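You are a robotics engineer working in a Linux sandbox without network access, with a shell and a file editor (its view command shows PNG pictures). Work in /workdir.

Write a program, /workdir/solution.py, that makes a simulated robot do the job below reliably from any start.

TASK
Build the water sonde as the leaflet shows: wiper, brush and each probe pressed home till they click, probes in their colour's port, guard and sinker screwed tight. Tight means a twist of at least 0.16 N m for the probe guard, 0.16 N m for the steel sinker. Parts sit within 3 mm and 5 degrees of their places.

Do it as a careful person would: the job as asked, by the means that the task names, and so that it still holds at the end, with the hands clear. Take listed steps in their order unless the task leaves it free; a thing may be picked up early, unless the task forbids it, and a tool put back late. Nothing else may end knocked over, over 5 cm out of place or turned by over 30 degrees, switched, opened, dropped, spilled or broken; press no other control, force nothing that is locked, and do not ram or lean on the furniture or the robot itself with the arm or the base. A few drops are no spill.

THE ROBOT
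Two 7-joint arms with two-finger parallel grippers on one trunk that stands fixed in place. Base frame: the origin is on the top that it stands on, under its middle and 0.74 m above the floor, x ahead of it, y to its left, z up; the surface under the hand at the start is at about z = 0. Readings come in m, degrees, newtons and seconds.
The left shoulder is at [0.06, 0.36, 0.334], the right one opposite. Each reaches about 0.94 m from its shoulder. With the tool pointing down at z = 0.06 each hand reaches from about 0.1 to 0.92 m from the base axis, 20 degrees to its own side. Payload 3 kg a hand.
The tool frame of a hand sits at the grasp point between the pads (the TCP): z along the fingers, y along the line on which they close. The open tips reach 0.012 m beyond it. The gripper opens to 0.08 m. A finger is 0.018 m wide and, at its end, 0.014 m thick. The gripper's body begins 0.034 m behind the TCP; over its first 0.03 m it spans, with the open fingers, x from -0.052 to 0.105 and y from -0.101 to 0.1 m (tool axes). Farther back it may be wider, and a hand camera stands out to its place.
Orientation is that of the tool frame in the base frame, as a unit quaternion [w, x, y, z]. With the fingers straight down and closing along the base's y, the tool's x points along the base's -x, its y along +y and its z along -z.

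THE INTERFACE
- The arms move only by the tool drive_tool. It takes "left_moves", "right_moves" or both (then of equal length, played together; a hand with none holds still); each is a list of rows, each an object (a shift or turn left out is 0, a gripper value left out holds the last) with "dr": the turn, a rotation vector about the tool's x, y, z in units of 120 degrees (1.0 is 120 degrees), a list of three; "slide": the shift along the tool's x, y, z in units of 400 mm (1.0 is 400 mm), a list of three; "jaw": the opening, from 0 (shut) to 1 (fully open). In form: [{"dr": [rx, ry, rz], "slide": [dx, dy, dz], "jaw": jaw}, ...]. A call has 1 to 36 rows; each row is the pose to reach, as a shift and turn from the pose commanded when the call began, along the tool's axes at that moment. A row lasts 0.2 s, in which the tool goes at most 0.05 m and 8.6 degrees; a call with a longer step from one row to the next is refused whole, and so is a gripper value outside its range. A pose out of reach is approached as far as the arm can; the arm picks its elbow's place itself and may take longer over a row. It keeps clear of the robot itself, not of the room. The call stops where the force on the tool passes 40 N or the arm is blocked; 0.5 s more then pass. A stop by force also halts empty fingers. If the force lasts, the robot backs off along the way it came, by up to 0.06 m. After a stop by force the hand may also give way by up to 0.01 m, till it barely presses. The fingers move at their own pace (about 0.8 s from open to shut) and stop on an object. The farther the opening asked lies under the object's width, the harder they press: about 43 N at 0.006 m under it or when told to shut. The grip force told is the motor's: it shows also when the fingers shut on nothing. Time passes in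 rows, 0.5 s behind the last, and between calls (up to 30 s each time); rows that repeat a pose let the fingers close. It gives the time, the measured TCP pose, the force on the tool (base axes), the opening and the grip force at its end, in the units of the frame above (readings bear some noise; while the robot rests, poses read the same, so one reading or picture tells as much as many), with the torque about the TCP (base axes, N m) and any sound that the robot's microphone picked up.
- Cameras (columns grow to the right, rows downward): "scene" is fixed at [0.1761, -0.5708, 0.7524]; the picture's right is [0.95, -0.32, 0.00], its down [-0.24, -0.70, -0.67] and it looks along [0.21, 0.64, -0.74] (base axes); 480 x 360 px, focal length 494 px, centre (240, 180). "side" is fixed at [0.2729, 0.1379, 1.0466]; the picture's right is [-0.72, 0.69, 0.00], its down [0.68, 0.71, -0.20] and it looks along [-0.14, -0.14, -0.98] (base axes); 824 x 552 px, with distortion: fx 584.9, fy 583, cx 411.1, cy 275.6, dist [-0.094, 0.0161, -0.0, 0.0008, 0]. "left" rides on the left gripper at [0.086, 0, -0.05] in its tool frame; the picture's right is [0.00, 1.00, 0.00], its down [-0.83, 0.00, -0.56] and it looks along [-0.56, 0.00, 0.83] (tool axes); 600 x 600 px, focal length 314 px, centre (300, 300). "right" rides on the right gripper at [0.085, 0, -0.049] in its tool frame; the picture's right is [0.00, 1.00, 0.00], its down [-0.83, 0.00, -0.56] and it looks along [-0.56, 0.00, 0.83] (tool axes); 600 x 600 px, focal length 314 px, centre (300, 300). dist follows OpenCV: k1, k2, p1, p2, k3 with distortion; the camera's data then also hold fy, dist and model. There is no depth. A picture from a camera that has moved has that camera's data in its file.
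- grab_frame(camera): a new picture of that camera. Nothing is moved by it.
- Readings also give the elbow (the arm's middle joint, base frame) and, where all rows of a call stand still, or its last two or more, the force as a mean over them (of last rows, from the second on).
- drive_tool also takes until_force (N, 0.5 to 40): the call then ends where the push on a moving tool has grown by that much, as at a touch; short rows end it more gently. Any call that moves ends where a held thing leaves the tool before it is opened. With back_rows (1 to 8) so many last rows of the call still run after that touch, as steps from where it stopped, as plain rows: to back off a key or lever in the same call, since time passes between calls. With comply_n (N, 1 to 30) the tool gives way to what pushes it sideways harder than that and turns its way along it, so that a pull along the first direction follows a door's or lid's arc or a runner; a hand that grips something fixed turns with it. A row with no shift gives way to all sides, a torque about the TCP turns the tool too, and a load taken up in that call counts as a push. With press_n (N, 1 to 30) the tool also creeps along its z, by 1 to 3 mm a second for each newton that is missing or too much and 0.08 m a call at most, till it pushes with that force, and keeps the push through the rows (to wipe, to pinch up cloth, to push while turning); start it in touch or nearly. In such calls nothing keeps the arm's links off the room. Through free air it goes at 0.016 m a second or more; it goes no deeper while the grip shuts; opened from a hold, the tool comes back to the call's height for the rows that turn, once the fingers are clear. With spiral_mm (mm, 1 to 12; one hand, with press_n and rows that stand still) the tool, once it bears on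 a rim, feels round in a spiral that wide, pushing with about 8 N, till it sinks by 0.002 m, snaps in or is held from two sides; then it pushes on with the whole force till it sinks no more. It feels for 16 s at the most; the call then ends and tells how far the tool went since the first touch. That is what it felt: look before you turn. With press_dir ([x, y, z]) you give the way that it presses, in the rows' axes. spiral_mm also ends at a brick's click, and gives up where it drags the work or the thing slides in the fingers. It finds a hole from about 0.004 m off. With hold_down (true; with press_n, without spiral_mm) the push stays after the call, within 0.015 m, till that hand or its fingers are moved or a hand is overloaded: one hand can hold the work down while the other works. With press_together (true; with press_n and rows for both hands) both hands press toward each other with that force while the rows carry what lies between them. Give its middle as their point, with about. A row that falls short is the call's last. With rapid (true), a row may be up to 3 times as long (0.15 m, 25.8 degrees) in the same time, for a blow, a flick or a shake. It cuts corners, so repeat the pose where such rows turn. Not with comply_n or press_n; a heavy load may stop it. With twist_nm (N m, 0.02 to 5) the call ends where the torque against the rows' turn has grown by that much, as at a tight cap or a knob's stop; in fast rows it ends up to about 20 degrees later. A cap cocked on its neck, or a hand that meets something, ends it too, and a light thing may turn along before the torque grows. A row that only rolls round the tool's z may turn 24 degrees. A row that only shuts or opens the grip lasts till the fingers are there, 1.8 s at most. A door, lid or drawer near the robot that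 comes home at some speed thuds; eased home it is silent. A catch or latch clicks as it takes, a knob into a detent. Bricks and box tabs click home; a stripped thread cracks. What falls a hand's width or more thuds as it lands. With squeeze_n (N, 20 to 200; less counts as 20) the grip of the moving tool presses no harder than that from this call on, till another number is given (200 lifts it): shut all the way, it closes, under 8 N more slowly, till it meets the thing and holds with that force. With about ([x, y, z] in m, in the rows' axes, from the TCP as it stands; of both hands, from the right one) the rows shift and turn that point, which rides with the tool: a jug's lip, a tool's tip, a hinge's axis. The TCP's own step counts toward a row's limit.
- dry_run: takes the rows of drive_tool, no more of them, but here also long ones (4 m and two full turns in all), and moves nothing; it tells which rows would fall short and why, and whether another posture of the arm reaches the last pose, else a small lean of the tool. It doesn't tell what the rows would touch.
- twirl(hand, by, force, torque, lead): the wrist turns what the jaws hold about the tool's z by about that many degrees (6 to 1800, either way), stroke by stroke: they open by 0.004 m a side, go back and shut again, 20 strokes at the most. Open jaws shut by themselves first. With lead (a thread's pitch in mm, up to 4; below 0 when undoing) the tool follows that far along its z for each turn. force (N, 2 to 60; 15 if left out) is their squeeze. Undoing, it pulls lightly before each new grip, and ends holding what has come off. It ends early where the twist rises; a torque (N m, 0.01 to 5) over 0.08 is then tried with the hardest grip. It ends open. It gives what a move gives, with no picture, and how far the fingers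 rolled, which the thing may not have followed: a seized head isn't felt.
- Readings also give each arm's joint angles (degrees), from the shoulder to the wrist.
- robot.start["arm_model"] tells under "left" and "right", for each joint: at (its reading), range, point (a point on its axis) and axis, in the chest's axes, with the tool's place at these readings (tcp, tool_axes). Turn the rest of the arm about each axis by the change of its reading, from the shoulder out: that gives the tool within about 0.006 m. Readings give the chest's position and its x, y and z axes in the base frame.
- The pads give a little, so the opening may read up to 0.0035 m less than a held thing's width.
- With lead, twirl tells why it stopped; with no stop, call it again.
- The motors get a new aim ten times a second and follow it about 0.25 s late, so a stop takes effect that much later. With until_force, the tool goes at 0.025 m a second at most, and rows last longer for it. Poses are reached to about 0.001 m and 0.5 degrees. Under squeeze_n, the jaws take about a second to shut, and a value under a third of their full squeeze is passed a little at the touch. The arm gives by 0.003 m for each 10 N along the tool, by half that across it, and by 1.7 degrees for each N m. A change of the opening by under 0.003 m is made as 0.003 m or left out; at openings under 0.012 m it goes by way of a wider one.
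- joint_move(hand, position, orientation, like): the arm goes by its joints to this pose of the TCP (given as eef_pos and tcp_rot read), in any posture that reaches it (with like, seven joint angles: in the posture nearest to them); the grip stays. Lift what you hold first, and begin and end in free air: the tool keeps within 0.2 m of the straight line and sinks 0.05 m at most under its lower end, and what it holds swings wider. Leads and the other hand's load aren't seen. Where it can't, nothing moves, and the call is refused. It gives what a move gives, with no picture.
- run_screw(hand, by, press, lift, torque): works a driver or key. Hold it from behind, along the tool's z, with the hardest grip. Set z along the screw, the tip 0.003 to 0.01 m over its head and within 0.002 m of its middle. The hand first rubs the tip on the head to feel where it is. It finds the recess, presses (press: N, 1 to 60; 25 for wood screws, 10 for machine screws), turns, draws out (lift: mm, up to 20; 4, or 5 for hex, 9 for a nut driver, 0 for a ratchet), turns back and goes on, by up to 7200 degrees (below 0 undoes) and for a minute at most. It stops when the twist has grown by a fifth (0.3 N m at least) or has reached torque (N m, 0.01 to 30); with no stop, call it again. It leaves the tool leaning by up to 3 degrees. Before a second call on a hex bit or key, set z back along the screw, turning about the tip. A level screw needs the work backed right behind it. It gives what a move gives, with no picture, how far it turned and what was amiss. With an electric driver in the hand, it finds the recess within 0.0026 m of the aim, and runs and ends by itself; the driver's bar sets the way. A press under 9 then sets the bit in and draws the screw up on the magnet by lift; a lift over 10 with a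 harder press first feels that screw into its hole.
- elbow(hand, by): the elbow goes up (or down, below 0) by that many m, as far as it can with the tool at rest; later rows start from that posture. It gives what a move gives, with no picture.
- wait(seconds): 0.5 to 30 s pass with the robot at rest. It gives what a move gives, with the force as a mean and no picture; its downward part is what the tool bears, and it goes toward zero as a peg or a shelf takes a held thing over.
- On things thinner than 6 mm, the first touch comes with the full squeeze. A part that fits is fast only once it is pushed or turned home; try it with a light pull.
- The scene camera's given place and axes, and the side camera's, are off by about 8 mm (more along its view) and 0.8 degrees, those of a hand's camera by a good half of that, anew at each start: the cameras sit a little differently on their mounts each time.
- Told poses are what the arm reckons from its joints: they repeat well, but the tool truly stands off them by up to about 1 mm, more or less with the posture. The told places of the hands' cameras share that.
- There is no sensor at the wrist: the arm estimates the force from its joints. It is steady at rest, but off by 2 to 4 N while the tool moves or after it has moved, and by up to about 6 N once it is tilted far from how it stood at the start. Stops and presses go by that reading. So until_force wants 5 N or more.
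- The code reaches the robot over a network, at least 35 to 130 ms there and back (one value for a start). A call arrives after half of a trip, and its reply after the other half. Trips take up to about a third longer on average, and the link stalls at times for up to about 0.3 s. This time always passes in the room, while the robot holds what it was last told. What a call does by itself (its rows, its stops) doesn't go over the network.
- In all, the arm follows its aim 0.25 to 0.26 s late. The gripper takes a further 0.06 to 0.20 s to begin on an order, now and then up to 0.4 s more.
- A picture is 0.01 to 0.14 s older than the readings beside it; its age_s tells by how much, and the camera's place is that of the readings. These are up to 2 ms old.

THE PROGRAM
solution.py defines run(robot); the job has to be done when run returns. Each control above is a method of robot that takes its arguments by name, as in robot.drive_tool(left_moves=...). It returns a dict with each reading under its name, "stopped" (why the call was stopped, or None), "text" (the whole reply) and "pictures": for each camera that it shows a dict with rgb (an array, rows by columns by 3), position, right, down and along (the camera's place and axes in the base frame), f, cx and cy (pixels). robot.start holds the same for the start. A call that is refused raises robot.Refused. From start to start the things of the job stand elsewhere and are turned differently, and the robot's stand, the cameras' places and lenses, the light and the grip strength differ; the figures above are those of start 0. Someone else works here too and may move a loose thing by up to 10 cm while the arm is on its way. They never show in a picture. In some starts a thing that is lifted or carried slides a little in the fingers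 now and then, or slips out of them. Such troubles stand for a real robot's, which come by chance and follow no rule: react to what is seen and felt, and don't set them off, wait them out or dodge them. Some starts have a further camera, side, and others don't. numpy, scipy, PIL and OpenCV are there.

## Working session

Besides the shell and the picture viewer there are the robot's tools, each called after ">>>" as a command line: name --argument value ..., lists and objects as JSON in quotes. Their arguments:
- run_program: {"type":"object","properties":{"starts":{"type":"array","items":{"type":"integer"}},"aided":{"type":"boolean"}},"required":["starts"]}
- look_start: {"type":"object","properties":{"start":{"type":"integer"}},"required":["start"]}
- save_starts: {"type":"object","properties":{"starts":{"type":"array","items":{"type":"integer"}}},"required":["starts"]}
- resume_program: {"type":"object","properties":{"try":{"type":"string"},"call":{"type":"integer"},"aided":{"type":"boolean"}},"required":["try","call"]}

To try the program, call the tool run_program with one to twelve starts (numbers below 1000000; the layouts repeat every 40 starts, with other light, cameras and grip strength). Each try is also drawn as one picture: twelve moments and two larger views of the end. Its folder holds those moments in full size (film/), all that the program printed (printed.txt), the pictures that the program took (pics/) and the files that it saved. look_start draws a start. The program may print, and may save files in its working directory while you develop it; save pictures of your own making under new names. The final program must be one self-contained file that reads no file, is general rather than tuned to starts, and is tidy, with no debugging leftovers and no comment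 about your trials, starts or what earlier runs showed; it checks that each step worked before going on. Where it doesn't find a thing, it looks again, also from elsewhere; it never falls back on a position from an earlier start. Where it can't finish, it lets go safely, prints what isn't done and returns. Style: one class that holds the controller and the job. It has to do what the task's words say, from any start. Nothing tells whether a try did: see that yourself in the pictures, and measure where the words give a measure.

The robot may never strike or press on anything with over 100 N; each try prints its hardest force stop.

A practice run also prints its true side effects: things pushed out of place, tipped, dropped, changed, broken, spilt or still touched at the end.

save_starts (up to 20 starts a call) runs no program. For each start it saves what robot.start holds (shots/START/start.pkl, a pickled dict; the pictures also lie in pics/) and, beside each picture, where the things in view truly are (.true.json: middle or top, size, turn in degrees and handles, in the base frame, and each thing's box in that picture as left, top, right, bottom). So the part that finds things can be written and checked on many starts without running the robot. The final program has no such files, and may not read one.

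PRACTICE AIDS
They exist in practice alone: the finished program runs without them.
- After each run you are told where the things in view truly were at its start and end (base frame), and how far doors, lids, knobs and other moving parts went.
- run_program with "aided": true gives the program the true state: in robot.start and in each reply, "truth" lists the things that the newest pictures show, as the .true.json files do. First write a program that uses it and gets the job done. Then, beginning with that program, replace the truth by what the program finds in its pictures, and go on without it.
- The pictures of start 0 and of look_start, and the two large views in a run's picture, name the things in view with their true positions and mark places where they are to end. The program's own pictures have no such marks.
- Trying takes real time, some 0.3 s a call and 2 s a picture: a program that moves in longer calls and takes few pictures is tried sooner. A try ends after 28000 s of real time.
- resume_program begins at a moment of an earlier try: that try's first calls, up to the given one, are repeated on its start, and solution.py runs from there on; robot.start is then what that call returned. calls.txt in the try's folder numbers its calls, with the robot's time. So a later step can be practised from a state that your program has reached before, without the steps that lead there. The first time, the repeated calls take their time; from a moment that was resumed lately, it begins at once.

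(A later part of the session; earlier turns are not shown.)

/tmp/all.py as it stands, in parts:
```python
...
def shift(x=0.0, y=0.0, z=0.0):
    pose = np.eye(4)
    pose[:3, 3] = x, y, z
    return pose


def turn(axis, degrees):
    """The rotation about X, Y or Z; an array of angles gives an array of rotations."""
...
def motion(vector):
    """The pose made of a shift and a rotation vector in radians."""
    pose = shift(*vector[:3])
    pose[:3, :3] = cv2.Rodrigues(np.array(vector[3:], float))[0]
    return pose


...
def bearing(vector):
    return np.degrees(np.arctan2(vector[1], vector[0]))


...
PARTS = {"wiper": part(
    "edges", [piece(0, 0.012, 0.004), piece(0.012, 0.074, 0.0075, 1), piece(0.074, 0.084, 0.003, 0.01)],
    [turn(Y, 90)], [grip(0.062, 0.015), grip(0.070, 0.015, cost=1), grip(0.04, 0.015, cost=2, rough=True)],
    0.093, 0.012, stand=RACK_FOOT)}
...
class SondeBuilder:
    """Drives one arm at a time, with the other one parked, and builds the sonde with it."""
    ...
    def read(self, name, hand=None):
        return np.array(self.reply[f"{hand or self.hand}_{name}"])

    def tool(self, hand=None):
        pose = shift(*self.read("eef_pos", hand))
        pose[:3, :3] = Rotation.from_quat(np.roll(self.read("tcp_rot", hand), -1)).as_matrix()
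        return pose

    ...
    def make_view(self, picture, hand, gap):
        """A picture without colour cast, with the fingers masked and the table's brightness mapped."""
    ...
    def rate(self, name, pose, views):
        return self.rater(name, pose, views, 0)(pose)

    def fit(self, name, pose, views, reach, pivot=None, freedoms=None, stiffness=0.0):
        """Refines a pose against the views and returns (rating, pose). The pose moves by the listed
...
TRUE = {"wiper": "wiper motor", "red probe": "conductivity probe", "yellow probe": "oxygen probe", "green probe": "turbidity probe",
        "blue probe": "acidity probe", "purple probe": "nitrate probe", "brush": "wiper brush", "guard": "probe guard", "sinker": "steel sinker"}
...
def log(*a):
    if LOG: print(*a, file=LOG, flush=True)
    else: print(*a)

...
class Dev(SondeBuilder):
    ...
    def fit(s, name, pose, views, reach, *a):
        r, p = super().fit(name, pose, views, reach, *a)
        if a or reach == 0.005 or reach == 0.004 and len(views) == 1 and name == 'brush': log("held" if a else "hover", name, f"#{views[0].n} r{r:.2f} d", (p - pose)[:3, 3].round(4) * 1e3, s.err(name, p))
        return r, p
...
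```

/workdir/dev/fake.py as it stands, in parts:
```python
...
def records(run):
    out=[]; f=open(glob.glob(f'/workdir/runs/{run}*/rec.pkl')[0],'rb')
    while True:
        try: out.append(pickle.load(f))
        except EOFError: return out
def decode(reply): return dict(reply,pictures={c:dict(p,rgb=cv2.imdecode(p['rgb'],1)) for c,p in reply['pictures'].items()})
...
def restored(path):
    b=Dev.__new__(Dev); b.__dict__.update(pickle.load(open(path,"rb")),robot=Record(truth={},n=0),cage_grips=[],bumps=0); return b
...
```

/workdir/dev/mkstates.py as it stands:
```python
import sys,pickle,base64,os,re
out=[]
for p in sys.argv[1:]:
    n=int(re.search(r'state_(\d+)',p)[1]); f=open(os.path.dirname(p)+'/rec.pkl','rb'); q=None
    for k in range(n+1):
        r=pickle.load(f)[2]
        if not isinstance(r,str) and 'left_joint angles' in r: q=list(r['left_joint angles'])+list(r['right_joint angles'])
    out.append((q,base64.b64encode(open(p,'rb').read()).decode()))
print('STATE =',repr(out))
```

```bash
cd /workdir && cat > dev/hd.py <<'EOF'
from fake import *
import fake,re; fake.LOG=open('/dev/null','w')
def cases(runs,kind):
  for d in sorted(sum((glob.glob(f'/workdir/runs/{a}*') for a in runs),[])):
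    run=d.split('/')[-1]; L=open(d+'/log.txt').read(); rec=records(run)
    for m in re.finditer(r'===== (.*?) after call (\d+)\n(.*?)(?======|\Z)',L,re.S):
        name=m[1]
        if kind not in name or 'RECOVER' in m[3]: continue
        h=re.findall(r'held .*? #(\d+) r',m[3])
        if not h: continue
        n=int(h[-1]); b=restored(f'{d}/state_{m[2]}.pkl'); b.hand=hand=rec[n][1]['camera']; b.reply=rec[n-1][2]; b.things.pop(name,None)
        t=[t for t in rec[n][2]['truth'] if t['name']==TRUE[name]]
        if not t or t[0]['tilt']>1: continue
        v=b.make_view(decode(rec[n][2])['pictures'][hand],hand,b.read('finger_gap')); v.n=n
        yield run,name,b,v,shift(*t[0]['centre'])@shift(z=-PARTS[name].pieces[-1].top/2)
if __name__=='__main__':
  rng=np.random.default_rng(0); E=[]
  for run,name,b,v,true in cases(sys.argv[1].split(','),sys.argv[2]):
    T=b.tool(); fit=lambda *a: SondeBuilder.fit(b,*a)
    start=T@motion([rng.normal(0,.001),0,-rng.uniform(0,.004),0,np.radians(rng.choice([-6,6])),0])@inv(T)@true
    foot=shift(*start[:3,3])@shift(z=true[Z,3]-start[Z,3]); level=turn(Z,bearing(T[:2,Y])-90)
    r1,p1=fit(name,start,[v],0.004,T,[0,2,1,4]); r1,p1=fit(name,p1,[v],0.002,T,[0,2,1,4])
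    s2=shift(z=true[Z,3]-start[Z,3])@start
    r2,p2=fit(name,s2,[v],0.006,foot@level,[0,1,4]); r2,p2=fit(name,p2,[v],0.002,shift(*p2[:3,3])@level,[0,1,4])
    e=[np.r_[(level[:3,:3].T@(p[:3,3]-true[:3,3]))*1e3,np.degrees(np.arcsin(level[:3,X]@p[:3,Z]))] for p in (p1,p2)]; E.append(np.r_[e[0],e[1],r1,r2,b.rate(name,start,[v]),b.rate(name,true,[v])])
  E=np.array(E); np.set_printoptions(precision=2); print(len(E)); print('mean',E.mean(0)); print('std ',E.std(0)); print('max ',np.abs(E).max(0))
EOF
timeout 280 /tmp/py hd.py 033 probe; timeout 140 /tmp/py hd.py 033,032 wiper; timeout 140 /tmp/py hd.py 033,032 guard
```

```text
59
mean [ 3.54  0.06 -9.83  9.96  1.41  0.14  0.   -0.31  0.82  0.78  0.64  0.74]
std  [4.9  0.73 6.84 5.39 1.55 0.73 0.   3.4  0.03 0.03 0.12 0.04]
max  [29.89  1.91 42.31 34.73  7.48  1.53  0.   24.52  0.96  0.88  0.76  0.82]
23
mean [-1.12 -0.08 -0.86  3.15 -1.4  -0.01  0.    2.17  0.33  0.33  0.13  0.23]
std  [6.   0.63 1.77 4.74 6.76 0.88 0.   4.78 0.08 0.05 0.05 0.08]
max  [10.75  1.62  4.3   8.53 10.67  2.46  0.    8.07  0.46  0.45  0.21  0.36]
14
mean [ 0.56 -0.13 -1.52  0.6  -1.9  -0.15  0.    1.78  0.58  0.48  0.22  0.41]
std  [5.43 0.75 0.6  2.79 7.75 0.78 0.   4.47 0.06 0.08 0.03 0.06]
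max  [17.94  1.58  2.61 10.02 19.65  1.79  0.   12.58  0.64  0.58  0.28  0.57]
```

```bash
cd /workdir; ls; wc -l src/*.py; cat mk.sh; cat rs.sh; cat src/head.py
```

```text
dev
mk.sh
mont.py
pics
rs.sh
runs
shots
solution.py
src
start0
tab.py
  215 src/head.py
  551 src/job.py
  261 src/move.py
  330 src/see.py
 1357 total
#!/bin/bash
# mk.sh [dev [extra python line]]
cd /workdir
cat src/head.py src/move.py src/see.py src/job.py > solution.py
if [ "$1" = dev ]; then cat dev/harness.py >> solution.py; echo "$2" >> solution.py; fi
python -c "import solution" && wc -l solution.py; rm -rf __pycache__
#!/bin/bash
# rs.sh state.pkl... [script.py]
cd /workdir; ./mk.sh dev; python dev/mkstates.py $(printf "%s\n" "$@" | grep pkl$) >> solution.py; for a in "$@"; do [[ $a == *.py ]] && cat $a >> solution.py; done; true
"""Builds the water sonde: wiper, five probes, brush, guard and sinker, in the leaflet's order.

The hand cameras find every thing by matching a model of it, and calibrate themselves on the
sonde's port rings. Each part is looked at again just before it is taken and while it is held,
is seated by touch, and is checked by its click, its height or its twist.
Poses are 4x4 matrices in the base frame; lengths are in metres and angles in degrees.
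"""

import itertools
from contextlib import suppress
from operator import itemgetter
from types import SimpleNamespace as Record

import cv2
import numpy as np
from numpy.linalg import inv, norm
from scipy.optimize import least_squares, linear_sum_assignment, minimize
from scipy.spatial.transform import Rotation, Slerp

X, Y, Z = range(3)
first = itemgetter(0)


def shift(x=0.0, y=0.0, z=0.0):
    pose = np.eye(4)
    pose[:3, 3] = x, y, z
    return pose


def turn(axis, degrees):
    """The rotation about X, Y or Z; an array of angles gives an array of rotations."""
    angle = np.radians(degrees)
    i, j = (axis + 1) % 3, (axis + 2) % 3
    pose = np.zeros(np.shape(angle) + (4, 4)) + np.eye(4)
    pose[..., i, i] = pose[..., j, j] = np.cos(angle)
    pose[..., j, i], pose[..., i, j] = np.sin(angle), -np.sin(angle)
    return pose


def motion(vector):
    """The pose made of a shift and a rotation vector in radians."""
    pose = shift(*vector[:3])
    pose[:3, :3] = cv2.Rodrigues(np.array(vector[3:], float))[0]
    return pose


def spin_of(pose):
    return Rotation.from_matrix(pose[:3, :3]).as_rotvec(degrees=True)


def place(pose, points):
    return np.asarray(points) @ pose[:3, :3].T + pose[:3, 3]


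def bearing(vector):
    return np.degrees(np.arctan2(vector[1], vector[0]))


def wrap(degrees, middle=0.0):
    return (degrees - middle + 180) % 360 - 180 + middle


def pointing(position, yaw, tilt=0.0):
    """A tool pose with the fingers down, tipped by tilt away from the hand's camera."""
    return shift(*position) @ turn(Z, yaw) @ turn(Y, 180 - tilt)


def apart(pose, other):
    """How far one pose is from another, as a length and an angle."""
    change = inv(pose) @ other
    return norm(change[:3, 3]), norm(spin_of(change))


def piece(bottom, top, radius, weight=0.0, half=None, at=(0, 0)):
    """An upright prism with rounded corners. Its weight tells how it looks: above 0 it shows
    the thing's cue, below 0 it does not, 0 leaves that open, and None is never drawn."""
    half = np.array(half or (radius, radius))
    angles = np.radians(np.arange(7.5, 360, 15))
    around = np.c_[np.cos(angles), np.sin(angles)]
    rim = np.sign(around) * (half - radius) + radius * around + at
    corners = np.vstack([np.c_[rim, np.full(len(rim), z)] for z in (bottom, top)])
    return Record(bottom=bottom, top=top, radius=radius, half=half, at=at, weight=weight, corners=corners)


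def box_skin(low, high, spacing=0.014):
    """Points spread over the faces of a box."""
    axes = map(np.linspace, low, high, (np.subtract(high, low) / spacing).astype(int) + 2)
    points = np.array(list(itertools.product(*axes)))
    return points[(np.isclose(points, low) | np.isclose(points, high)).any(axis=1)]


def finger_skin(outline):
    """Points spread over a stretch of a finger that has this outline in the tool's y and z."""
    edges = np.linspace(outline, np.roll(outline, 1, axis=0), 4, endpoint=False).reshape(-1, 2)
    return np.array([(x, y, z) for x in (-0.009, 0, 0.009) for y, z in edges])


def corners_of(pieces):
    return np.vstack([p.corners for p in pieces])


def resting(pieces, attitude):
    """The pose of a thing that lies on the top in this attitude, with its middle over the origin."""
    middle, corners = place(attitude, (0, 0, pieces[-1].top / 2)), place(attitude, corners_of(pieces))
    return shift(*-middle[:2], -corners[:, Z].min()) @ attitude


def slant(tool):
    """How far a tool is from pointing straight down."""
    return np.degrees(np.arccos(np.clip(-tool[Z, Z], -1, 1)))


# The robot. The left arm is the mirror image of the right one; each forearm bulges to one side at the wrist.
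SHOULDERS = {"left": np.array([0.06, 0.36, 0.334]), "right": np.array([0.06, -0.36, 0.334])}
MIRROR = {"left": np.array([-1, 1, -1, 1, -1, 1, -1]), "right": np.ones(7)}
UPPER_ARM, FOREARM, WRIST = np.array([[0.0825, 0, 0.316], [-0.0825, 0, 0.384], [-0.088, 0, 0.207]])
LIMITS = np.array([[-164, 164], [-99, 99], [-164, 164], [6, 174], [-164, 164], [-33, 179], [-209, 119]])
BULGE = {"left": -0.078, "right": 0.078}
PARKED = np.array([35, -40, -57, 115, -33, 88, 0])
STROKE = {"left": (95, -190), "right": (-190, 95)}
FULL_OPENING, HIGH = 0.08, 0.45
FINGER = [finger_skin([(0, 0.012), (0.015, 0.012), (0.015, -0.006), (0, -0.006)]),
          finger_skin([(0.008, -0.006), (0.016, -0.006), (0.027, -0.022), (0.013, -0.022)]),
          finger_skin([(0.013, -0.022), (0.027, -0.022), (0.027, -0.036), (0.006, -0.036), (0.006, -0.029)])]
PALM = box_skin((-1, -0.101, -0.11), (1, 0.101, -0.034), (0.5, 0.01, 0.01))
PALM[:, X] *= 0.011 - 0.2 * PALM[:, Z]
PALM = np.vstack([PALM, box_skin((-0.053, -0.018, -0.096), (-0.032, 0.018, -0.049)),
                  box_skin((0.075, -0.022, -0.095), (0.106, 0.022, -0.046)),
                  box_skin((0.035, -0.01, -0.105), (0.07, 0.01, -0.075)),
                  box_skin((-0.036, -0.088, -0.15), (0.036, 0.088, -0.11), 0.03),
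                  box_skin((-0.042, -0.042, -0.28), (0.042, 0.042, -0.15), 0.04)])
FIXTURES = [(shift(), [piece(0, 0.05, 0.048), piece(0.04, 0.1, 0.005, half=(0.07, 0.028)),
                       piece(0, 1.2, 0.01, half=(0.035, 0.025))])]
FIXTURES += [(shift(*shoulder[:2]), [piece(0, 0.42, 0.075), piece(0, 0.02, 0.02, half=(0.09, 0.095), at=(-0.06, 0))])
             for shoulder in SHOULDERS.values()]
BERTH = [piece(0, 0.42, 0.08), piece(0, 0.16, 0.095), piece(0, 0.04, 0.04, half=(0.11, 0.115), at=(-0.06, 0))]
KEEP_OUT = {hand: FIXTURES[:1] + [(shift(*shoulder[:2]), BERTH) for shoulder in SHOULDERS.values()]
            + [(shift(*SHOULDERS[idle][:2]) @ turn(Z, PARKED[0] * MIRROR[idle][0]),
                [piece(0, 0.5, 0.085, half=(0.085, 0.155))])]
            for hand, idle in itertools.permutations(SHOULDERS)}

# The job. A part's origin is the middle of its foot, and z is up once it is built in.
HUES = {"red": (2, 0.3), "yellow": (42, 0.25), "green": (133, 0.12), "blue": (224, 0.3), "purple": (272, 0.12),
        "orange": (18, 0.35)}
COLOURS = ("red", "yellow", "green", "blue", "purple")
HEAD, PORT_CIRCLE, RACK_FOOT, THREAD_TURNS = 0.105, 0.029, 0.010, 3
RACK_CELLS = np.array([(x, y, RACK_FOOT) for x in (-0.05, 0, 0.05) for y in (-0.025, 0.025)])
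UPRIGHT = np.eye(4)


def grip(height, width, spins=range(0, 360, 15), cost=0.0, aside=(0, 0), slack=0.016, rough=False):
    """A place to hold a part, on its axis or aside of it, and the turns of the fingers that suit it.
    A rough grip only serves to move the part to a better place."""
    return Record(point=np.array([*aside, height]), width=width, opening=min(width + slack, FULL_OPENING),
                  spins=spins, cost=cost, rough=rough)


def part(cue, pieces, attitudes, grips, home, entry, lead=0.0, symmetry=0, stand=0.0):
    """attitudes: the ways it can lie, first on its side; home: height of its foot when built in; entry: how
    far above that it meets its seat; lead: its thread's pitch; symmetry: 0 if it is round."""
    rests = [shift(z=stand)] + [resting(pieces, attitude) for attitude in attitudes]
    return Record(cue=cue, pieces=pieces, rests=rests, grips=grips, home=home, entry=entry,
                  lead=lead, symmetry=symmetry)


PARTS = {"wiper": part(
    "edges", [piece(0, 0.012, 0.004), piece(0.012, 0.074, 0.0075, 1), piece(0.074, 0.084, 0.003, 0.01)],
    [turn(Y, 90)], [grip(0.062, 0.015), grip(0.070, 0.015, cost=1), grip(0.04, 0.015, cost=2, rough=True)],
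    0.093, 0.012, stand=RACK_FOOT)}
PARTS.update({f"{colour} probe": part(
    colour, [piece(0, 0.012, 0.004, -1), piece(0.012, 0.020, 0.007, -1), piece(0.020, 0.064, 0.007, 1),
             piece(0.064, 0.071, 0.007, -1), piece(0.071, 0.074, 0.0055, -1)],
    [turn(Y, 90)], [grip(0.056, 0.014), grip(0.066, 0.014, cost=1)]
    + [grip(height, 0.014, cost=2, rough=True) for height in (0.04, 0.02)], 0.093, 0.012, stand=RACK_FOOT)
    for colour in COLOURS})
RACKED = tuple(PARTS)
PARTS["brush"] = part(
    "orange", [piece(0, 0.006, 0.001, -1, (0.033, 0.004)), piece(0.006, 0.015, 0.001, 1, (0.034, 0.006)),
               piece(0.006, 0.0155, 0.007, 1)],
    [turn(X, 90), turn(X, 180)],
    [grip(0.0145, 0.014, (0, 180)), grip(0.0145, 0.068, (90, 270), 2), grip(0.008, 0.068, (90, 270), 2, rough=True)]
    + [grip(height, 0.013, (-skew, skew, 180 - skew, 180 + skew), 3 + skew / 20, (x, 0), 0.016 + skew / 1100, True)
       for height in (0.0145, 0.006) for x in (-0.022, 0, 0.022) for skew in (0, 25, 45, 60)],
    0.168, 0.009, symmetry=180)
PARTS["guard"] = part(
    "dark", [piece(0, 0.020, 0.0425, 0.7), piece(0.020, 0.095, 0.0425, 0.25), piece(0.095, 0.101, 0.0425, 1),
             piece(0.101, 0.119, 0.016, 2), piece(0.119, 0.131, 0.004)],
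    [turn(Y, 90), turn(Y, 143)],
    [grip(0.118, 0.0315)], 0.0955, 0.0095, lead=0.0015)
RIM_GRIPS = [grip(0.004, 0.004, (0, 180), 0, (0, y), 0.022, True) for y in (-0.04, 0.04)]
BAR = np.array([(0.04, y, z) for y in (-0.005, 0, 0.005) for z in np.linspace(0.025, 0.09, 12)])
PARTS["sinker"] = part(
    "edges", [piece(0, 0.02, 0.021, 1), piece(0, 0, 0.021, 1), piece(0.02, 0.02, 0.021, 1), piece(0.022, 0.022, 0.019, 1)],
    [turn(Y, 90), turn(Y, 180)],
    [grip(0.016, 0.042), grip(0.022, 0.042, cost=1.5), grip(0.007, 0.042, rough=True)], 0.214, 0.0125, lead=0.00125)
DELIVERED = {"guard": 1, "brush": 0, "sinker": 0}

MODELS = dict(PARTS)
MODELS.update({f"{colour} ring": Record(
    cue=colour, pieces=[piece(0, 0.0001, 0.008, 1), piece(0.0001, 0.0002, 0.005, -1)],
    rests=[shift(z=HEAD)], symmetry=0) for colour in COLOURS})
MODELS["sonde"] = Record(pieces=[piece(0, 0.006, 0.001, half=(0.06, 0.07)), piece(0.006, 0.035, 0.05),
                                 piece(0.006, 0.035, 0.002, None, (0.012, 0.018), (0.057, -0.007)),
                                 piece(0.035, HEAD, 0.039)])
MODELS["rack"] = Record(pieces=[piece(0, 0.022, 0.001, half=(0.075, 0.05))])
MODELS["leaflet"] = Record(
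    cue="cream", pieces=[piece(0, 0.305, 0.001, 1, (0.002, 0.21))], rests=[turn(Y, 30)], symmetry=360)
MODELS["easel"] = Record(pieces=[piece(0, 0.05 * k, 0.001, None, (0.195 - 0.029 * k, 0.21)) for k in range(1, 6)])

SURVEY = {"left": (0.22, 0.0), "right": (-0.5, -0.26, -0.02)}
CALIBRATION = ((0, 0.25, 0.0), (80, 0.17, 0.01), (0, 0.17, -0.02), (-85, 0.24, 0.03), (-170, 0.18, 0.0))
TAPS = [0.002 * ring * np.exp(1j * np.pi * k / 3 / max(ring, 1)) for ring in (1, 0, 2) for k in range(6 * ring or 1)]
TILTS = [sign * tilt for tilt in (12, 25, 35, 45, 55, 67, 80, 92, 110, 130, 140, 152, 165) for sign in (1, -1)] + [0]
SKIM = 0.0015
HOVER, TWIST, ATTEMPTS, WORKSPACE, SEEN, EASY, WORST = 0.05, 0.3, 10, 0.48, 0.2, 9, 18
```

```bash
cd /workdir; cat src/move.py
```

```text
class SondeBuilder:
    """Drives one arm at a time, with the other one parked, and builds the sonde with it."""

    def __init__(self, robot):
        self.robot, self.reply = robot, robot.start
        self.troubles = (RuntimeError, robot.Refused)
        self.hand = self.held = None
        self.clicked, self.bumps = False, 0
        self.things, self.built, self.lost = {}, [], set()
        self.seats, self.ports, self.casts, self.failures, self.refused, self.cage_grips = {}, {}, {}, [], [], []
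        self.rests = {name: [model.rests[DELIVERED.get(name, 0)]] for name, model in PARTS.items()}
        self.corrections = {hand: np.eye(4) for hand in SHOULDERS}
        self.mounts = {hand: inv(self.tool(hand)) @ self.told_camera(robot.start["pictures"][hand])
                       for hand in SHOULDERS}

    def read(self, name, hand=None):
        return np.array(self.reply[f"{hand or self.hand}_{name}"])

    def tool(self, hand=None):
        pose = shift(*self.read("eef_pos", hand))
        pose[:3, :3] = Rotation.from_quat(np.roll(self.read("tcp_rot", hand), -1)).as_matrix()
        return pose

    # ---------------------------------------------------------------- the arm and its room

    @staticmethod
    def links(hand, joints):
        """The poses of the elbow, the wrist and the tool for one set of joint readings or many."""
        q = (joints * MIRROR[hand]).T
        elbow = shift(*SHOULDERS[hand]) @ turn(Z, q[0]) @ turn(Y, q[1]) @ turn(Z, q[2]) @ shift(*UPPER_ARM)
        wrist = elbow @ turn(Y, q[3]) @ shift(*FOREARM) @ turn(Z, q[4])
        return elbow, wrist, wrist @ turn(Y, q[5]) @ shift(*WRIST) @ turn(Z, q[6])

    @staticmethod
    def postures(hand, tool):
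        """The joint readings that put the tool at this pose, for every few degrees of the last joint."""
        q7 = np.arange(*LIMITS[6], 3.0) * MIRROR[hand][6]
        wrist = tool @ turn(Z, -q7) @ shift(*-WRIST)
        reach = np.einsum("nji,nj->in", wrist[:, :3, :3], wrist[:, :3, 3] - SHOULDERS[hand])
        upper, fore, found = norm(UPPER_ARM), norm(FOREARM), []
        with np.errstate(invalid="ignore"):
            bend = np.arccos((norm(reach, axis=0) ** 2 - upper ** 2 - fore ** 2) / (2 * upper * fore))
            q4 = np.degrees(bend) + bearing(UPPER_ARM[[Z, X]]) - bearing(FOREARM[[Z, X]])
            chord = (turn(Y, -q4)[:, :3, :3] @ UPPER_ARM + FOREARM).T
            swing = np.degrees(np.arccos(chord[Z] / np.hypot(reach[X], reach[Z])))
            for side, lean in itertools.product((1, -1), repeat=2):
                q6 = side * swing - bearing(reach[[Z, X]])
                q5 = bearing(chord) - bearing(np.einsum("nij,jn->in", turn(Y, q6)[:, :3, :3], reach))
                arm = wrist @ turn(Y, -q6) @ turn(Z, -q5) @ turn(Y, -q4)
                q2 = lean * np.degrees(np.arccos(arm[:, Z, Z]))
                q1, q3 = bearing(lean * arm[:, :2, Z].T), bearing((-lean * arm[:, Z, X], lean * arm[:, Z, Y]))
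                found.append(np.column_stack([q1, q2, q3, q4, q5, q6, q7]))
            joints = wrap(np.vstack(found) * MIRROR[hand], LIMITS.mean(axis=1))
            return joints[((joints > LIMITS[:, 0] + 3) & (joints < LIMITS[:, 1] - 3)).all(axis=1)]

    def strain(self, hand, joints):
        """How awkward postures are: near limits, twisted, with a low elbow, or near things or the other arm."""
        margins = np.minimum(joints - LIMITS[:, 0], LIMITS[:, 1] - joints)
        elbow, wrist, _ = self.links(hand, joints)
        elbow, wrist, bulge = (pose[:, :3, 3] for pose in (elbow, wrist, wrist @ shift(y=BULGE[hand])))
        gap = np.min([self.distance(wrist), self.distance(bulge), bulge[:, Z]], axis=0) - 0.052
        room = self.distance(np.linspace(elbow, wrist, 5).reshape(-1, 3), fixtures=KEEP_OUT[hand])
        room = np.minimum(room.reshape(5, -1).min(axis=0), wrist[:, Z])
        berth = norm(np.maximum(wrist - SHOULDERS[hand] * (1, -1, 1), (-1, -1, 0)), axis=1)
        return ((np.maximum(20 - margins, 0) ** 2).sum(axis=1) / 100 + (np.maximum(0.09 - room, 0) / 0.015) ** 2
                + (joints[:, 0] / 150) ** 2 + (joints[:, 2] / 70) ** 2 + (joints[:, 4] / 80) ** 4
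                + (np.maximum(20 - joints[:, 5], 0) / 10) ** 2 + 3 * (0.66 - elbow[:, Z])
                + (np.maximum(0.255 - berth, 0) / 0.02) ** 2 + (np.maximum(0.025 - gap, 0) / 0.005) ** 2)

    def posture(self, hand, tool):
        """The easiest way to hold the tool at this pose, as (strain, joint readings)."""
        joints = self.postures(hand, tool)
        if not len(joints):
            return np.inf, None
        strains = self.strain(hand, joints)
        return strains.min(), joints[strains.argmin()]

    def posture_near(self, tool, joints):
        found = self.postures(self.hand, tool)
        if not len(found):
            raise RuntimeError("a pose is out of reach")
        return found[norm(found - joints, axis=1).argmin()]

    @staticmethod
    def fingers(gap):
        return [(points + [0, gap / 2, 0]) * [1, side, 1] for points in FINGER for side in (1, -1)]

    def body(self, gap):
        """Points on the hand and on what it holds, in the tool's frame."""
        load = [place(inv(self.held.pose), corners_of(PARTS[self.held.name].pieces))] if self.held else []
        return np.vstack([PALM] + self.fingers(gap) + load)

    @staticmethod
    def distance_to(solids, points):
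        """For each point, the distance to the nearest of the (pose, pieces); 0.2 at most."""
        nearest = np.full(len(points), 0.2)
        for pose, pieces in solids:
            local = place(inv(pose), points)
            near = np.abs(local[:, :2]).max(axis=1) < 0.15 + max(p.half.max() for p in pieces)
            x, y, z = local[near].T
            for p in pieces:
                dx, dy = np.abs([x - p.at[X], y - p.at[Y]]) - p.half[:, None] + p.radius
                side = np.hypot(np.maximum(dx, 0), np.maximum(dy, 0)) - p.radius
                end = np.maximum(p.bottom - z, z - p.top)
                nearest[near] = np.minimum(nearest[near], np.hypot(np.maximum(side, 0), np.maximum(end, 0)))
        return nearest

    def distance(self, points, skip=(), fixtures=FIXTURES):
        things = [(pose, MODELS[name].pieces) for name, pose in self.things.items() if name not in skip]
        return self.distance_to(things + list(fixtures), points)

    # ---------------------------------------------------------------- moving

    def moves(self, changes, opening=None):
        """The working hand's rows for changes that are each a shift and a rotation vector in the tool's axes."""
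        rows = [{"slide": [float(v) / 0.4 for v in row[:3]], "dr": [float(v) / 120 for v in row[3:]]}
                for row in changes]
        if opening is not None:
            rows[0]["jaw"] = float(min(opening / FULL_OPENING, 1))
        return {f"{self.hand}_moves": rows}

    def drive(self, changes, opening=None, **options):
        """Plays rows and returns why the robot stopped, if it did."""
        self.reply = self.robot.drive_tool(**self.moves(changes, opening), **options)
        self.clicked |= any(sound in str(self.reply.get("heard")) for sound in ("snap", "click"))
        if self.held and opening is None and not self.holds(self.held.grip):
            raise RuntimeError("it slipped out of the fingers")
        return self.reply["stopped"]

    def holds(self, hold):
        gap = self.read("finger_gap")
        return gap > 0.001 and abs(gap - hold.width) < 0.0045

    def set_jaws(self, opening):
        self.drive(np.zeros((1, 6)), opening)

    def change_to(self, pose):
        change = inv(self.tool()) @ pose
        return np.r_[change[:3, 3], spin_of(change)]

    def follow(self, *legs, opening=None):
        """Moves through free air along lists of poses, with a short rest at the end of each."""
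        path, last = [], self.tool()
        for leg in legs:
            poses = np.array([last, *leg])
            steps = [max(np.divide(apart(a, b), (0.044, 7.5))) + 1e-6 for a, b in zip(poses, poses[1:])]
            marks = np.r_[0, np.cumsum(steps)]
            stops = np.linspace(0, marks[-1], int(marks[-1]) + 2)[1:]
            rows = np.tile(np.eye(4), (len(stops), 1, 1))
            rows[:, :3, :3] = Slerp(marks, Rotation.from_matrix(poses[:, :3, :3]))(stops).as_matrix()
            rows[:, :3, 3] = np.column_stack([np.interp(stops, marks, poses[:, axis, 3]) for axis in range(3)])
            path += [*rows] + [poses[-1]] * int(len(rows) > 1 and leg is not legs[-1])
            last = poses[-1]
        for start in range(0, len(path), 22):
            changes = [self.change_to(pose) for pose in path[start:start + 22]]
            if norm(changes[0][:3]) > 0.0495 or norm(changes[0][3:]) > 8.5:
                return False
            stopped = self.drive(changes, opening)
            if stopped:
                self.bumps += 1
                raise RuntimeError(stopped)
        return max(np.divide(apart(self.tool(), last), (0.004, 2))) < 1

    def rise(self, height):
        if self.tool()[Z, 3] < height - 0.005:
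            self.follow([shift(z=height - self.tool()[Z, 3]) @ self.tool()])

    def perch(self, tool):
        """The pose nearest to this one that is high above everything and well clear of the robot."""
        shoulder, wrist = SHOULDERS[self.hand][:2], place(tool, (0, 0, -0.15))[:2]
        span = norm(wrist - shoulder)
        x, y = shoulder + (wrist - shoulder) * np.clip(span, 0.36, 0.48) / span
        return shift(max(x, 0.25) - wrist[X], y - wrist[Y], HIGH - tool[Z, 3]) @ tool

    def swing(self, joints):
        """Moves by the joints, high above everything."""
        self.follow([shift(z=max(HIGH - 0.08 - self.tool()[Z, 3], 0)) @ self.tool(), self.perch(self.tool())])
        tool = self.links(self.hand, joints)[2]
        rotation = np.roll(Rotation.from_matrix(tool[:3, :3]).as_quat(), 1)
        self.reply = self.robot.joint_move(hand=self.hand, position=tool[:3, 3].tolist(),
                                           orientation=rotation.tolist(), like=np.float64(joints).tolist())

    def relax(self):
        """Brings the elbow back up when it has drifted into an awkward posture."""
        now = self.read("joint angles")
        strain, joints = self.posture(self.hand, self.tool())
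        if self.strain(self.hand, now[None])[0] > strain + 0.8:
            rise = np.diff(self.links(self.hand, np.array([now, joints]))[0][:, Z, 3])[0]
            if rise > 0.005:
                self.reply = self.robot.elbow(hand=self.hand, by=float(rise))

    def use(self, hand):
        """Makes this the working hand and parks the other one."""
        if hand != self.hand:
            self.hand = next(other for other in SHOULDERS if other != hand)
            self.swing(PARKED)
            self.hand = hand

    def route(self, target, joints):
        """Up, across as the joints would go but high enough to clear everything, and down."""
        across = self.links(self.hand, np.linspace(self.read("joint angles"), joints, 24))[2]
        across[0], across[-1] = self.tool(), target
        body = self.body(max(self.read("finger_gap"), 0.03))
        for height in np.arange(across[:, Z, 3].min(), 0.7, 0.02):
            across[:, Z, 3] = np.maximum(across[:, Z, 3], height)
            points = np.vstack([place(pose, body) for pose in across])
            if min(points[:, Z].min() - 0.02, self.distance(points, fixtures=()).min()) > 0.016:
                break
        return across[:1], across[1:], [target]

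    def can_follow(self, poses):
        changes = np.array([self.change_to(pose) for pose in poses])
        for last, spin in zip(changes[:, 3:], changes[1:, 3:]):
            if norm(spin - last) > 180:
                spin -= 360 * spin / norm(spin)
        return "fall short" not in self.robot.dry_run(**self.moves(changes))["text"]

    def travel(self, target, opening=None, depth=0.0):
        """Goes over everything to the target, in a posture from which the tool can sink by depth."""
        lowest = shift(z=-depth) @ target
        joints = self.posture(self.hand, lowest)[1]
        if joints is not None:
            self.relax()
            twisted = np.abs(joints - self.read("joint angles"))[[2, 4]].max() > 50
            for by_joints in (twisted, not twisted):
                with suppress(self.robot.Refused):
                    if by_joints:
                        self.swing(self.posture_near(self.perch(target), joints))
                    legs = self.route(target, self.posture_near(target, joints))
                    if self.can_follow([*np.vstack(legs), lowest]) and self.follow(*legs, opening=opening):
                        return
        self.failures.append((self.hand, lowest))
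        raise RuntimeError("a pose is out of reach")

    def reach(self, target, force=7):
        """Moves slowly straight to the target or until something is touched, and tells whether it was."""
        change = self.change_to(target)
        count = min(int(max(norm(change[:3]) / 0.004, norm(change[3:]) / 4)) + 1, 36)
        touched = self.drive(np.linspace(0, change, count + 1)[1:], until_force=force)
        if "out of reach" in self.reply["text"]:
            raise RuntimeError("a pose is out of reach")
        return bool(touched)

    def lower(self, depth, force=7):
        return self.reach(shift(z=-depth) @ self.tool(), force)

    def press(self, force, rows, **options):
        """Pushes down with this force. The arm gives outward under a load, so it aims a little inward."""
        inward = (SHOULDERS[self.hand] - self.tool()[:3, 3])[:2]
        way = np.r_[0.13 * inward / norm(inward), -1] @ self.tool()[:3, :3]
        self.drive(np.zeros((rows, 6)), press_n=force, press_dir=(way / norm(way)).tolist(), **options)

    def roll(self, degrees, step=23.0, lead=0.0, **options):
        """Turns the tool about its z, following a thread's lead, and returns how far it went."""
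        count = min(int(abs(degrees) / step) + 1, 36)
        degrees = np.clip(degrees, -step * count, step * count)
        before = self.tool()
        stopped = self.drive(np.linspace(0, [0, 0, lead * degrees / 360, 0, 0, degrees], count + 1)[1:], **options)
        return wrap(bearing((inv(before) @ self.tool())[:2, X]), degrees / 2), stopped
```

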